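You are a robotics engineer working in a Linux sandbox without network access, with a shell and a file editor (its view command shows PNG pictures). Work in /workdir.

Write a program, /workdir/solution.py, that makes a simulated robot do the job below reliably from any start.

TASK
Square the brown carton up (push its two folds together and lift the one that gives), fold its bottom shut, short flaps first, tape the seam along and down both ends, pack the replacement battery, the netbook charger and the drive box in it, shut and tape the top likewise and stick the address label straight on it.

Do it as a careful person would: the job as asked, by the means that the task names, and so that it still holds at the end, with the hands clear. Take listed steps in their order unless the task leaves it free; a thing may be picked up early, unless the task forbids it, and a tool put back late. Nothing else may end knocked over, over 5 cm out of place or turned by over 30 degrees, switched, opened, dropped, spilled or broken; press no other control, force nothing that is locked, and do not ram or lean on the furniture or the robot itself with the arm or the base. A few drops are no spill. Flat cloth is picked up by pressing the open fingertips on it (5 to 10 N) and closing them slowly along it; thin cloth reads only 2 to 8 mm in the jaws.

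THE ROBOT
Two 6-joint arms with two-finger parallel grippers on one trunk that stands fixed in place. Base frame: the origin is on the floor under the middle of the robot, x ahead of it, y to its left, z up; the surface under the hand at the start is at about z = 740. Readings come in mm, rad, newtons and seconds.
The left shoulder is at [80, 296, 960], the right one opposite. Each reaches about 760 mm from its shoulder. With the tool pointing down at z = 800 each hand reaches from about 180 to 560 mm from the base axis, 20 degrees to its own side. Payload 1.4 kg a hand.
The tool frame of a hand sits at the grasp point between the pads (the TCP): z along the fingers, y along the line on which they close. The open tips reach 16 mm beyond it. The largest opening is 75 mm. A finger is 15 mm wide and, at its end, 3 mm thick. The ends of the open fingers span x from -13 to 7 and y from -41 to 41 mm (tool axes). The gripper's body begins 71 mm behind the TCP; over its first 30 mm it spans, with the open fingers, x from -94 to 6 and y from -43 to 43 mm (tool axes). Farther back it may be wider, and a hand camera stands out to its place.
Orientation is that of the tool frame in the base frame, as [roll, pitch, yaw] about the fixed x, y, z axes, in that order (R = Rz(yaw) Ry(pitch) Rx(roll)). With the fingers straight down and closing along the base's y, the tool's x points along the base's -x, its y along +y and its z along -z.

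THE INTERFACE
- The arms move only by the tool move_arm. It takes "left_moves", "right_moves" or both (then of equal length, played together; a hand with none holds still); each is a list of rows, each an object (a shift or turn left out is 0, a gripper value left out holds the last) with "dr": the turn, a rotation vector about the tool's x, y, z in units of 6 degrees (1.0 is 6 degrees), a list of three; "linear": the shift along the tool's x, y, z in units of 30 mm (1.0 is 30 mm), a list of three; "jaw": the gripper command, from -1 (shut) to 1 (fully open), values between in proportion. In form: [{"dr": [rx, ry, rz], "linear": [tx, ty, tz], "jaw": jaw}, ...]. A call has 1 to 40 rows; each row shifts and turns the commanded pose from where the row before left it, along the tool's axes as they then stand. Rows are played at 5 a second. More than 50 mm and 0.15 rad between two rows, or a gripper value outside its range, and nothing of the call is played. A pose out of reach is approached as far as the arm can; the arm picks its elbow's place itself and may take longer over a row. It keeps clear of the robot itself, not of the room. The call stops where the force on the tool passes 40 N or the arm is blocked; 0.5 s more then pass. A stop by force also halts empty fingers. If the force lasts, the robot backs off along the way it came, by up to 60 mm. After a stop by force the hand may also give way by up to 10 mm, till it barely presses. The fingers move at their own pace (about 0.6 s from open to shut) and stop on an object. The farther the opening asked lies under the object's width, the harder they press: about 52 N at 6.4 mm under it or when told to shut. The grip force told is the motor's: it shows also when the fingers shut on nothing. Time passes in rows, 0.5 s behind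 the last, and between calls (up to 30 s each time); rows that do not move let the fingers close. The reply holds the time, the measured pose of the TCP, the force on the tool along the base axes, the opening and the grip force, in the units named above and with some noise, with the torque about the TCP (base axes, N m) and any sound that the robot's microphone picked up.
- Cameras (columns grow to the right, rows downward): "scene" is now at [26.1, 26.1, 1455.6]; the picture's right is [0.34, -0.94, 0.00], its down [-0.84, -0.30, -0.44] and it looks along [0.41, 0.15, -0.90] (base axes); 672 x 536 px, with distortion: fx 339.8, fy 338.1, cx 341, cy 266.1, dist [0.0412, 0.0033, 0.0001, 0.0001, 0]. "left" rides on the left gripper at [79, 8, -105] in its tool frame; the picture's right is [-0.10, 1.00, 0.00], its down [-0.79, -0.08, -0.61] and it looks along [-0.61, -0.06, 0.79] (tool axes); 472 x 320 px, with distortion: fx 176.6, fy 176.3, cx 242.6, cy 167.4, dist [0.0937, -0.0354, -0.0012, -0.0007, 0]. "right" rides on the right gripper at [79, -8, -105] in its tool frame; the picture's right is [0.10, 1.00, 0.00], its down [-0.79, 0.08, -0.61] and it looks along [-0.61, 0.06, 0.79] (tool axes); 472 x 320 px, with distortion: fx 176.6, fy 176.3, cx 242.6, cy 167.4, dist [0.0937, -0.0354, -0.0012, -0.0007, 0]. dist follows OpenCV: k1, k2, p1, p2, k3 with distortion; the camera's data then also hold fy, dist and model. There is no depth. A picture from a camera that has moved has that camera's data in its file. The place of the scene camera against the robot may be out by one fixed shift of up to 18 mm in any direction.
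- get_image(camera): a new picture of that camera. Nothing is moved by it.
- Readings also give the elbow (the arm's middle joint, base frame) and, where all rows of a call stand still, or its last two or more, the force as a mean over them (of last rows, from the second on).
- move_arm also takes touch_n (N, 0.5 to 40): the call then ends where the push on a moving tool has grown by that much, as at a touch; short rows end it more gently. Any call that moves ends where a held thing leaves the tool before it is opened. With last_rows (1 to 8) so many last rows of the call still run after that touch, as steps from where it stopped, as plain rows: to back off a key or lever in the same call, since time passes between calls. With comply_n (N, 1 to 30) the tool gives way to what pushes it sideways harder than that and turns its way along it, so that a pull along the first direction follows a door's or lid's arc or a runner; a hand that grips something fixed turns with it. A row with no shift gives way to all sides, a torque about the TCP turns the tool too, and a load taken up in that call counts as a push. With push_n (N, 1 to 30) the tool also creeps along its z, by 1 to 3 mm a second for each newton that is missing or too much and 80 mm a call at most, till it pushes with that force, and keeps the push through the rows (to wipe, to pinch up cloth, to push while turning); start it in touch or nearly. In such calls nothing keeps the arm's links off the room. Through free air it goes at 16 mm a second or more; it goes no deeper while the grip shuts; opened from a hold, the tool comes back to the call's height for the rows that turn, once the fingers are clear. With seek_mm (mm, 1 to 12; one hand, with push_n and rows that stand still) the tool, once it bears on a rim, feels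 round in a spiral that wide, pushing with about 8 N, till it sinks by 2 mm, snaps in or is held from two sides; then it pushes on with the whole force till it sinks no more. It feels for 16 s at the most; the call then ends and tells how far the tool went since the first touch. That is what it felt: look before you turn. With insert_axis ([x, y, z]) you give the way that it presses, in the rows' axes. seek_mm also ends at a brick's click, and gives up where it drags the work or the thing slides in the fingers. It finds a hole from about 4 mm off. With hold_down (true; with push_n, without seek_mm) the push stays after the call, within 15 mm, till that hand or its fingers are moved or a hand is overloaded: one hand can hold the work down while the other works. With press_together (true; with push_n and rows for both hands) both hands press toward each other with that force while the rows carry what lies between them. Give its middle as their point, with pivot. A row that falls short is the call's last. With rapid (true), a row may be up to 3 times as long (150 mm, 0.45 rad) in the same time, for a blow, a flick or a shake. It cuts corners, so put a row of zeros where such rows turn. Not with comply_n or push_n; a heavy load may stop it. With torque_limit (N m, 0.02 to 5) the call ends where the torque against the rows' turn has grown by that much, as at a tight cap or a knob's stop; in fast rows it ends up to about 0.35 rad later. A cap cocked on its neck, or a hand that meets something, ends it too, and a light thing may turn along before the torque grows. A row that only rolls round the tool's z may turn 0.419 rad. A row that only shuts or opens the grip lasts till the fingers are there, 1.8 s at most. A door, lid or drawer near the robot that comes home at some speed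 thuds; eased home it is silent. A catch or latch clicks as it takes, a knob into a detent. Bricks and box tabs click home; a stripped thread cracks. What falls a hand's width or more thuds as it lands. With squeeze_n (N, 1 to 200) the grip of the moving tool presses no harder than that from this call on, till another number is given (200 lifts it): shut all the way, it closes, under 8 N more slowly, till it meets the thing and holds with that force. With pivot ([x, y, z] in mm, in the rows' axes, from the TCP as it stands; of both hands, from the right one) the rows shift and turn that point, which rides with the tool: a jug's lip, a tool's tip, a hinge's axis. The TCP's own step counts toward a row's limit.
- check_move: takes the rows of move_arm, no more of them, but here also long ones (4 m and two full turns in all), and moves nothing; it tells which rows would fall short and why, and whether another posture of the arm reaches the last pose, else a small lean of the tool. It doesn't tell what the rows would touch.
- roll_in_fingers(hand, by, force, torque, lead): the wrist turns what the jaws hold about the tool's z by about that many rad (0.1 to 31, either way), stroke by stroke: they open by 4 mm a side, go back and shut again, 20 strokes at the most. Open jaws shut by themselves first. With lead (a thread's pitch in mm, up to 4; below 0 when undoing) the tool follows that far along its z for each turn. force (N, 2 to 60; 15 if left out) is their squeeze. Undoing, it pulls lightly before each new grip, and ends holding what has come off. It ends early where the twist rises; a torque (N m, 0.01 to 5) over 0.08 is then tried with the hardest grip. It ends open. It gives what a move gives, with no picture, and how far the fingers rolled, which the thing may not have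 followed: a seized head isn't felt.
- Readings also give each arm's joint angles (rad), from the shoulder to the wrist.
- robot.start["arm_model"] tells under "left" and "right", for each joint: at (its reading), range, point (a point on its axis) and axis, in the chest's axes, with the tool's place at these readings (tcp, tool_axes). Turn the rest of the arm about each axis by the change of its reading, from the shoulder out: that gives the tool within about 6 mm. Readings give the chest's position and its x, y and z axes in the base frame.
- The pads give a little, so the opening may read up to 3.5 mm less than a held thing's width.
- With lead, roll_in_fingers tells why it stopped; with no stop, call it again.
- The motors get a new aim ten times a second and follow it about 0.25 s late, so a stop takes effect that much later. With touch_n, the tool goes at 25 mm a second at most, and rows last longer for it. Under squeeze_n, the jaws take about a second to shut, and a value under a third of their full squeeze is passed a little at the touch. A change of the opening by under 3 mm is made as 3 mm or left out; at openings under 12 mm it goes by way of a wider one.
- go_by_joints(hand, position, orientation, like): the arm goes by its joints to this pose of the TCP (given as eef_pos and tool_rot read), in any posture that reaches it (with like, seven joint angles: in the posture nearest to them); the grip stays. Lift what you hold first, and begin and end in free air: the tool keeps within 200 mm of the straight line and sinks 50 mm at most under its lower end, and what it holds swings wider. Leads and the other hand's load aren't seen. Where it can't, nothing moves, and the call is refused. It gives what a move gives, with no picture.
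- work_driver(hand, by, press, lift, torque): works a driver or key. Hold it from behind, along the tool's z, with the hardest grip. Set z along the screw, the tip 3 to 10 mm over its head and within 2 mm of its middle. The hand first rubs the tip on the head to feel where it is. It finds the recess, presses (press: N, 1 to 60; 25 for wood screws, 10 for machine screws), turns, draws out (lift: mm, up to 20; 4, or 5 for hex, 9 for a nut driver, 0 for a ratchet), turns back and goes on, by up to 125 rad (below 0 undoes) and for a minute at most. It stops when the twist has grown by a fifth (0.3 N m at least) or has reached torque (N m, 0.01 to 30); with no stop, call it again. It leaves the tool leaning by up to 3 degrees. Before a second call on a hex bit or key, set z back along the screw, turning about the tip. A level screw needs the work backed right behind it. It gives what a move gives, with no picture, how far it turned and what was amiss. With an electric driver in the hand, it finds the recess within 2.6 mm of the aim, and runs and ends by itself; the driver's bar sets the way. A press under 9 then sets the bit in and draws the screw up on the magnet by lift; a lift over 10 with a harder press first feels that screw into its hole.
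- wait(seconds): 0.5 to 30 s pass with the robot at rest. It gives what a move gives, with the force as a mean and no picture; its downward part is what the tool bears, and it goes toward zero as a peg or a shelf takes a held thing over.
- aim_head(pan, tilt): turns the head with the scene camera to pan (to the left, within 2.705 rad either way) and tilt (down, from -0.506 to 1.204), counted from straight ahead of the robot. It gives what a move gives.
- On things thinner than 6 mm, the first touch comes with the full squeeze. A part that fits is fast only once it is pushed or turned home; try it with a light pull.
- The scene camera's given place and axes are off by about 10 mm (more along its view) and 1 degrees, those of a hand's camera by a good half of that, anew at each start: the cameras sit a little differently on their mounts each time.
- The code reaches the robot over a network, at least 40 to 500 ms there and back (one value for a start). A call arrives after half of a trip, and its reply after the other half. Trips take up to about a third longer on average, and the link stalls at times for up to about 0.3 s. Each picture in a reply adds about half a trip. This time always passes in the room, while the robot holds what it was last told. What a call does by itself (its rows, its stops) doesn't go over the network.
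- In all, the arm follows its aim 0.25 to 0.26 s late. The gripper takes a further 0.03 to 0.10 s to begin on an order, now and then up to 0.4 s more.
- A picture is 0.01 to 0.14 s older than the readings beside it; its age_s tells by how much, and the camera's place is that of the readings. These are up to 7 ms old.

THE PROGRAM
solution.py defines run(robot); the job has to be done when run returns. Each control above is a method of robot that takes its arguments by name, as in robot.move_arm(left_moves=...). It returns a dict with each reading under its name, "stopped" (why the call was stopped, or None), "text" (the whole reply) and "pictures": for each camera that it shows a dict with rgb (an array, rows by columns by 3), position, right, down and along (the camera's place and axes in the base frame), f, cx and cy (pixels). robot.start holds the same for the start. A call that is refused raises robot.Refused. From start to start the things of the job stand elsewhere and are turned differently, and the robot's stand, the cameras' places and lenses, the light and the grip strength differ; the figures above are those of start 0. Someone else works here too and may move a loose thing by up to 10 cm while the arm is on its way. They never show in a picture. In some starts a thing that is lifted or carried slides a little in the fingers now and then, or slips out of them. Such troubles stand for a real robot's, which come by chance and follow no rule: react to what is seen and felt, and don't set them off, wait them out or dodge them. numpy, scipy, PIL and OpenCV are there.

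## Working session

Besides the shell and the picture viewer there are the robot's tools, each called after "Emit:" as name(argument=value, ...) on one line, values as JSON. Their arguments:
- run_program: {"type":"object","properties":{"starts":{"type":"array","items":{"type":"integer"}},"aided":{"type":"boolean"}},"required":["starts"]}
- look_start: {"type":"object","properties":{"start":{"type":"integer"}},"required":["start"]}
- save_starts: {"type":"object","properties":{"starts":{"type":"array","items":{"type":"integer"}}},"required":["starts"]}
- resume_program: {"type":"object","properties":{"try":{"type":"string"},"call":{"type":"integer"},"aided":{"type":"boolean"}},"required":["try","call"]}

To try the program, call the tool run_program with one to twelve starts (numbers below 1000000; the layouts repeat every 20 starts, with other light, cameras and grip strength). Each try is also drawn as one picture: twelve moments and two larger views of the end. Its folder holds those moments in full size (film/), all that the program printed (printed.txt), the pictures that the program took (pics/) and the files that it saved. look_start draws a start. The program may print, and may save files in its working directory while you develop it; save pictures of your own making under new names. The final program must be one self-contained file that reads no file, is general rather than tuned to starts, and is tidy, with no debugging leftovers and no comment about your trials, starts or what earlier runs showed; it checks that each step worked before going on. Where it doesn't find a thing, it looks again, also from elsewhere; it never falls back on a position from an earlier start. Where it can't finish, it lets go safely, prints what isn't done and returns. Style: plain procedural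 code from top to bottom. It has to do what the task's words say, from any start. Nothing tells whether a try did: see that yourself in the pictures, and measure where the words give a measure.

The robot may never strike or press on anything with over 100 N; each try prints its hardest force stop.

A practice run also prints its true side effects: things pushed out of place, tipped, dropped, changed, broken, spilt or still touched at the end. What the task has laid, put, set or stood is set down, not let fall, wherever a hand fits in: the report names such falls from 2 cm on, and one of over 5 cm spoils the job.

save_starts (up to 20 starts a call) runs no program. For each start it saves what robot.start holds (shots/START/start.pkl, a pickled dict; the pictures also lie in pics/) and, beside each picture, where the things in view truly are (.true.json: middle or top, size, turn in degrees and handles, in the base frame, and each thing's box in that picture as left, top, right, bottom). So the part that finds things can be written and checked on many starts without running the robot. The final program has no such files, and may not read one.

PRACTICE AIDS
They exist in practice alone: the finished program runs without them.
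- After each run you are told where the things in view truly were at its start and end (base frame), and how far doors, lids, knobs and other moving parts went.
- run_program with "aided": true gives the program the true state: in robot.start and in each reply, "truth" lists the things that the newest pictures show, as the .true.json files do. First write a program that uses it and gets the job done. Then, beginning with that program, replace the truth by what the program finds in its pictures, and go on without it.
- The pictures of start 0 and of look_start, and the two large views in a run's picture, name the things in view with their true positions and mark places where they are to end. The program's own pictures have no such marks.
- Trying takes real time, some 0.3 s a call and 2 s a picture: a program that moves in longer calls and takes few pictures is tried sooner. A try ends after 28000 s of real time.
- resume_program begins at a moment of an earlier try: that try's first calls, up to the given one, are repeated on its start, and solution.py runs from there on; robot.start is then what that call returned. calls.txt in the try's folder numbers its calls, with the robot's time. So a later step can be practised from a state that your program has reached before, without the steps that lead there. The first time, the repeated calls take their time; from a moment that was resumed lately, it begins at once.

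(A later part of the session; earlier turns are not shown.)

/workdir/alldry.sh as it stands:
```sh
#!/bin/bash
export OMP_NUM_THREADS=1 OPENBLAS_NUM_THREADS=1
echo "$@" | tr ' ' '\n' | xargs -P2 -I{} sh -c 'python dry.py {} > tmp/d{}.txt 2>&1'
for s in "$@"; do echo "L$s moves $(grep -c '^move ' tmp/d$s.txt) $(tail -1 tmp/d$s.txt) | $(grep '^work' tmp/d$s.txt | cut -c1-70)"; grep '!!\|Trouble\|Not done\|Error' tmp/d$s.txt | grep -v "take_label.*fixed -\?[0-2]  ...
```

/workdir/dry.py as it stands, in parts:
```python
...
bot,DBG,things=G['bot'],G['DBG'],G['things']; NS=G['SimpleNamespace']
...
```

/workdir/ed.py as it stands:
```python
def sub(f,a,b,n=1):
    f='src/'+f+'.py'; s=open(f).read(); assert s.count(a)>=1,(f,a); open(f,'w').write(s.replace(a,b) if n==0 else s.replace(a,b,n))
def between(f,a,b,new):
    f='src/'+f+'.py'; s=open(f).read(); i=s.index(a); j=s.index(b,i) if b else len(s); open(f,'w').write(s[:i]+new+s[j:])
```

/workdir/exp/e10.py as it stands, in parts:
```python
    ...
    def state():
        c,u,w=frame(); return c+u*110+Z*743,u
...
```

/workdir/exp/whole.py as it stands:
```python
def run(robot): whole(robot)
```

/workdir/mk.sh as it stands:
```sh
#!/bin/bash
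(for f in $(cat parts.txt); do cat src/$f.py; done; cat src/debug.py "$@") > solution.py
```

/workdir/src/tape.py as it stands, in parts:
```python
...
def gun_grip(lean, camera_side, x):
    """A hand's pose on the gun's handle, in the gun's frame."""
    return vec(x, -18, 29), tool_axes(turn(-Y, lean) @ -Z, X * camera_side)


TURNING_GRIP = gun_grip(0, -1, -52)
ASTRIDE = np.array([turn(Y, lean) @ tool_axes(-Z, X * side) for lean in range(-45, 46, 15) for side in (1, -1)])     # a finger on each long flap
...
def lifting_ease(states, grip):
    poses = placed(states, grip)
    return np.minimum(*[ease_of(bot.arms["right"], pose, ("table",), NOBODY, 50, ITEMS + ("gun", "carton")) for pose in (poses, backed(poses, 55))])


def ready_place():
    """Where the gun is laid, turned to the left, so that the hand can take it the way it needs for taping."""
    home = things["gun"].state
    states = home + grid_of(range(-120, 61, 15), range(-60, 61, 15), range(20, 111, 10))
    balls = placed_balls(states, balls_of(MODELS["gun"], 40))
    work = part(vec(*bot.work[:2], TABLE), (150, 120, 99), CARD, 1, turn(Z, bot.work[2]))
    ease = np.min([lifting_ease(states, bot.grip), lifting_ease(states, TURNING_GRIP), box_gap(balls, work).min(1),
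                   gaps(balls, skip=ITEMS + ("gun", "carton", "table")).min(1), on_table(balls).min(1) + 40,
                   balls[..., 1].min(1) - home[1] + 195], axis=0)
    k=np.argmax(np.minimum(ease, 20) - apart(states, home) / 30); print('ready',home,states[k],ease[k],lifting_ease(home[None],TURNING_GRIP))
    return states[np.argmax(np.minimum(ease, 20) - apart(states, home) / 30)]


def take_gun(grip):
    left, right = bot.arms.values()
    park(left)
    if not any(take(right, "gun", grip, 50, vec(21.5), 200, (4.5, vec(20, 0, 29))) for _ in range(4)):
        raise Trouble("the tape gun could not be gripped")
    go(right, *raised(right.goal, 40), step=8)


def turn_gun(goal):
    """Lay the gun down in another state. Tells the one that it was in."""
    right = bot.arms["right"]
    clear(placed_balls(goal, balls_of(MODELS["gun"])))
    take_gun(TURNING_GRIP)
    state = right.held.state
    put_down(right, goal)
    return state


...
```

```bash
cd /workdir && cat > tmp/e.py <<'EOF'
from ed import *
sub('tape','TURNING_GRIP = gun_grip(0, -1, -52)','TURNING_GRIPS = [gun_grip(lean, -1, -52) for lean in (0, 10, -10, 20, 30)]')
sub('tape','''def ready_place():''','''def turning_ease(states):
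    """For each of the turning grips, how well it takes the gun to each of some states."""
    return np.array([np.minimum(lifting_ease(states, grip), lifting_ease(things["gun"].state[None], grip)) for grip in TURNING_GRIPS])


def ready_place():''')
sub('tape','lifting_ease(states, TURNING_GRIP), box_gap','turning_ease(states).max(0), box_gap')
sub('tape',"ease[k],lifting_ease(home[None],TURNING_GRIP))","ease[k],turning_ease(states[k][None])[:,0])")
sub('tape','take_gun(TURNING_GRIP)','take_gun(TURNING_GRIPS[np.minimum(turning_ease(goal[None]), 25).argmax()])')
EOF
PYTHONPATH=. python tmp/e.py && grep -n "TURNING_GRIP\b" src/*.py; ./mk.sh exp/whole.py && ./alldry.sh 16 2 9 12 17 6; grep '^ready' tmp/d{16,2,9,12,17,6}.txt
```

```text
L16 moves 5 dry end, calls 475 cpu 134 | work 9 [440.  60. 160.] [ 9.3 28.1 11.5] 143.69323396400677 12.9531939
   !! 437 ['take_label', 'label', 'attempt'] ['r'] margin 52 trunk 99 arms 99 fixed 3 
L2 moves 4 dry end, calls 477 cpu 155 | work 3 [425. -20. 160.] [-56.4  20.9  11.4] 25.927229848045855 12.8935
L9 moves 3 dry end, calls 463 cpu 132 | work 9 [440.  60. 160.] [ 9.3 28.1 11.5] 103.24020706874364 12.9531939
L12 moves 3 dry end, calls 464 cpu 118 | work 1 [425. 120. 170.] [10.9 19.7  7.2] 50.33467951092449 15.43062178
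   !! 368 ['go', 'tape', 'attempt'] ['r'] margin 39 trunk 38 arms 99 fixed 2 
   !! 425 ['take_label', 'label', 'attempt'] ['l'] margin 52 trunk 99 arms 99 fixed 3 
L17 moves 5 dry end, calls 463 cpu 127 | work 6 [440.  60. 160.] [ 9.3 28.1 11.5] 97.07173732972865 12.95319398
L6 moves 4 dry end, calls 474 cpu 139 | work 12 [425.  80. 165.] [ 7.8 22.6  6.4] 134.1359510706548 16.7756355
   !! 436 ['take_label', 'label', 'attempt'] ['r'] margin 50 trunk 99 arms 99 fixed 3 
tmp/d16.txt:ready [ 547.  -493.8   15.1] [ 547.  -493.8   45.1] 25.377070867544962 [-60.2  12.1 -84.9  23.4  31.9]
tmp/d16.txt:ready [ 547.  -493.8   15.1] [ 547.  -493.8   45.1] 25.377070867544962 [-60.2  12.1 -84.9  23.4  31.9]
tmp/d2.txt:ready [ 433.2 -441.8   -6.9] [ 403.2 -471.8   33.1] 21.511825277412065 [57.4 66.3 34.7 57.  31.6]
tmp/d2.txt:ready [ 433.2 -441.8   -6.9] [ 403.2 -471.8   33.1] 21.511825277412065 [57.4 66.3 34.7 57.  31.6]
tmp/d9.txt:ready [ 501.9 -466.3    4. ] [ 501.9 -466.3   44. ] 24.102595360237167 [33.3 43.9  4.8 51.8 57.3]
tmp/d9.txt:ready [ 501.9 -466.3    4. ] [ 501.9 -466.3   44. ] 24.102595360237167 [33.3 43.9  4.8 51.8 57.3]
tmp/d12.txt:ready [ 362.5 -341.4   -2. ] [ 332.5 -371.4   38. ] 20.608972431883966 [ 33.8  13.3  54.   -1.  -20.7]
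tmp/d12.txt:ready [ 362.5 -341.4   -2. ] [ 332.5 -371.4   38. ] 20.608972431883966 [ 33.8  13.3  54.   -1.  -20.7]
tmp/d17.txt:ready [ 415.7 -459.9    9.9] [ 385.7 -474.9   29.9] 20.187144198636425 [57.8 69.1 39.1 70.7 60.1]
tmp/d17.txt:ready [ 415.7 -459.9    9.9] [ 385.7 -474.9   29.9] 20.187144198636425 [57.8 69.1 39.1 70.7 60.1]
tmp/d6.txt:ready [ 488.5 -528.9   16. ] [ 488.5 -528.9   36. ] 22.754347595506992 [ 27.4  39.6 -59.   48.5  55. ]
tmp/d6.txt:ready [ 488.5 -528.9   16. ] [ 488.5 -528.9   36. ] 22.754347595506992 [ 27.4  39.6 -59.   48.5  55. ]
```

```bash
cd /workdir && cat exp/whole.py src/debug.py && grep -c "" solution.py
```

```text
def run(robot): whole(robot)

import pickle,os,copy,time
np.set_printoptions(precision=1,suppress=True,linewidth=170)
DBG=SimpleNamespace(T={},n=0,aid=False)
NAMES={'battery':'replacement battery','charger':'netbook charger','drive box':'drive box','feeder':'label feeder','gun':'red tape gun','leaflet':'carton leaflet','carton':'brown carton'}
_call=call
_print=print
LOG=open('log.txt','a',buffering=1)
def print(*a):
    _print(*a,file=LOG)
    if str(a[0]).startswith(('Trouble','Not','The carton')) or getattr(DBG,'loud',0): _print(DBG.n,*a)
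def steps_from(k,last=99):
    for i,(name,step) in list(enumerate(STEPS))[k:last+1]:
        print('=====',i,name,'t',bot.reply.get('clock'))
        if not attempt(step): return print('Not done',i,name)
        cshow('done',DBG.aid); checkpoint(str(i+1))
    print('The carton is done')
def whole(robot):
    connect(robot); DBG.aid='truth' in robot.start
    for t in robot.start.get('truth') or []: DBG.T[t['name']]=t
    survey(); errs(); print(bot.table,{n:t.state.round() for n,t in things.items()}); checkpoint('survey'); steps_from(0)
def call(name,**args):
    r=_call(name,**args); DBG.n+=1
    for t in r.get('truth') or []: DBG.T[t['name']]=t
    for k in r:
        if k not in bot.robot.start and 'allow a turn' not in k and 'mean' not in k and 'hardest' not in k and k not in('taken','stops so far') and 'stopped in' not in k: print(f'  [{DBG.n}] {k}: {str(r[k])[:160]}')
    if r.get('stopped'): print(f'  [{DBG.n}] STOP',r['stopped'][:200])
    return r
def world(): return dict(arms={h:dict(vars(a)) for h,a in bot.arms.items()},T=DBG.T,n=DBG.n,bot={k:v for k,v in vars(bot).items() if k not in('robot','reply','arms','labelling')},
    things={n:{**vars(t),'model':t.model.__name__ if callable(t.model) else None if t.model is MODELS.get(n) else t.model} for n,t in things.items()})
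def set_world(d):
    for h,a in bot.arms.items(): vars(a).update(d['arms'][h])
    vars(bot).update(d['bot']); DBG.T=d['T']; DBG.n=d['n']; things.clear()
    for n,t in d['things'].items(): things[n]=SimpleNamespace(**{'mirage':np.zeros(3),**t,'model':globals()[t['model']] if isinstance(t['model'],str) else t['model'] or MODELS.get(n)})
def keep(r,cam,tag):
    p=r['pictures'][cam]; cv2.imwrite(tag+'.png',p['rgb'][:,:,::-1]); pickle.dump(dict(p=p,truth=r.get('truth'),**world()),open(tag+'.pkl','wb'))
def snap(cam,tag): keep(call('get_image',camera=cam),cam,tag)
_view_from=view_from
def view_from(reply,camera):
    if bot.robot and 'stopped' in reply: keep(reply,camera,'v%03d_%s'%(DBG.n,camera))
    return _view_from(reply,camera)
def checkpoint(name,**extra):
    pickle.dump(dict(extra=extra,**world()),open(f'ck_{name}.pkl','wb')); print(f'== checkpoint {name} call {DBG.n}')
def restore(robot,path):
    L,R=connect(robot); d=pickle.load(open('/workdir/runs/'+path+'.pkl','rb')); set_world(d); take_readings(robot.start)
    return L,R,d['extra']
def angles(): return ' '.join('%s:%d'%(''.join(w[0] for w in n.split()[2:]),t['now']) for n,t in sorted(DBG.T.items()) if 'now' in t and abs(t['now'])>2.5 and not n.endswith(('back wall','right wall')) and not ('bottom' in n and t['now']>88))
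def cpose():
    T=DBG.T; f=np.array(T['brown carton']['centre']); b=T['brown carton back wall']; n=-unit(b['axis']); v=f-np.array(b['centre']); v=unit(v-n*(v@n))
    return (f+np.array(b['centre']))/2, np.column_stack([np.cross(v,n),v,n])
def cshow(tag='',fresh=False):
    if fresh: call('get_image',camera='scene')
    if 'brown carton' not in DBG.T: return print(f'#{DBG.n} {tag}')
    c,C=cpose(); t=DBG.T['brown carton']; print(f'#{DBG.n} {tag} c',c.round(),t['yaw'],'n',(C[:,2]*100).round().astype(int),angles())
def tshow(name,tag=''):
    t=DBG.T.get(NAMES[name],{}); print(f'#{DBG.n} {tag} {name} true',t.get('centre'),t.get('yaw'),t.get('tilt'),'mine',things[name].state if name in things else None)
def brief(arm,tag=''):
    p,R=pose_of(arm)
    print(f'   {tag} {arm.side[0]} p',p,'err',p-arm.goal[0],np.degrees(rotvec(R@arm.goal[1].T)),'felt',felt(arm),'F',arm.force.round(),'w',arm.width)
def errs():
    print('  ',*['%s%s'%(n[:3],vec(*(t.state[:2]-DBG.T[NAMES[n]]['centre'][:2]),(t.state[2]-DBG.T[NAMES[n]]['yaw']+90)%180-90).round()) for n,t in things.items() if NAMES.get(n) in DBG.T])
def flapshow(arm):
    call('get_image',camera=arm.side); p,R=pose_of(arm); T=DBG.T
    k='brown carton back bottom flap' if things['carton'].state[3]>120 else min(('brown carton back top flap','brown carton front top flap'),key=lambda n:size(T[n]['centre']-p))
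    print('   jaw',arm.jaw,arm.width,'flap in tool',((T[k]['centre']-p)@R).round(),'err',(p-arm.goal[0]).round(),angles())
def heldshow():
    if not DBG.aid: return
    m=DBG.held.model(DBG.held.state[3:]); A=m[0][1]; o=m[0][0]+Z*TABLE-A@vec(35.4,9,29.4); t=DBG.T.get('red tape gun',{}); print('      centre',o+A@vec(0,0,29),'true',t.get('centre'),'z',A[:,2]*100,'roller',o+A@ROLLER,{k:v for k,v in t.items() if k not in('name','box','centre','size')})
def nearest(arm,name='carton'):
    b=body(arm,arm.q,arm.width,()); g=np.array([box_gap(b,p) for p in parts_of(things[name])]); print('     near',*['b%d/p%d:%d'%(k%g.shape[1],k//g.shape[1],g.flat[k]) for k in np.argsort(g,None)[:4]])
def lshow():
    if 'address label' in DBG.T: print('     label',{k:v for k,v in DBG.T['address label'].items() if k not in('name','box')})
def watch(arm,target,tag,far=230,way=None):
    R=tools((0,20,40,60,75),30,30); mp,ma=MOUNT[arm.side]; ray=R@(ma@unit(vec(0,-.3,1))); p=target-ray*far-R@mp
    e=np.minimum(ease_of(arm,(p,R)),25)+(0 if way is None else 20*ray@unit(way)); k=e.argmax(); travel(arm,(p[k],R[k])); call('wait',seconds=.5); snap(arm.side,tag)
def laidshow(arm,name):
    snap(arm.side,'laid_'+name[:3])
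    if DBG.aid: cshow('out'); t=DBG.T[NAMES[name]]; o,F=frame_of(things['carton'].state); print('   true in carton',(t['centre']-o)@F,t['yaw']-things['carton'].state[2],t.get('tilt'))
LEADS=open('leads.txt','a',buffering=1)
def leadlog(arms,reply):
    for arm in arms:
        aim=arm.aim
        p,R=forward(arm.side,arm.q)[:2]; dr=np.degrees(size(rotvec(R.T@aim[1]))); dp=aim[0]-p
        if size(dp)>60 or reply['stopped']: _print(DBG.n,arm.side[0],'dr %.1f dp %.0f'%(dr,size(dp)),dp.round(),np.degrees(inverse(arm.side,*aim)[0]-arm.q),'F',arm.force.round(),'STOP' if reply['stopped'] else '',file=LEADS)
def auto(robot,count=99,aid=True):
    import glob
    connect(robot); q=np.r_[bot.arms['left'].q,bot.arms['right'].q]; best=(9,None)
    for f in sorted(glob.glob('/workdir/runs/*/ck_*.pkl')):
        if f.split('/')[3]<'081': continue
        d=pickle.load(open(f,'rb')); e=np.abs(np.r_[d['arms']['left']['q'],d['arms']['right']['q']]-q).max()
        if e<=best[0]: best=e,f
    path=best[1][14:-4]; print('resuming',path,best[0]); restore(robot,path); DBG.aid='truth' in robot.start
    k=path.split('ck_')[1]; k=0 if k=='survey' else int(k); steps_from(k,k+count-1)
2756
```

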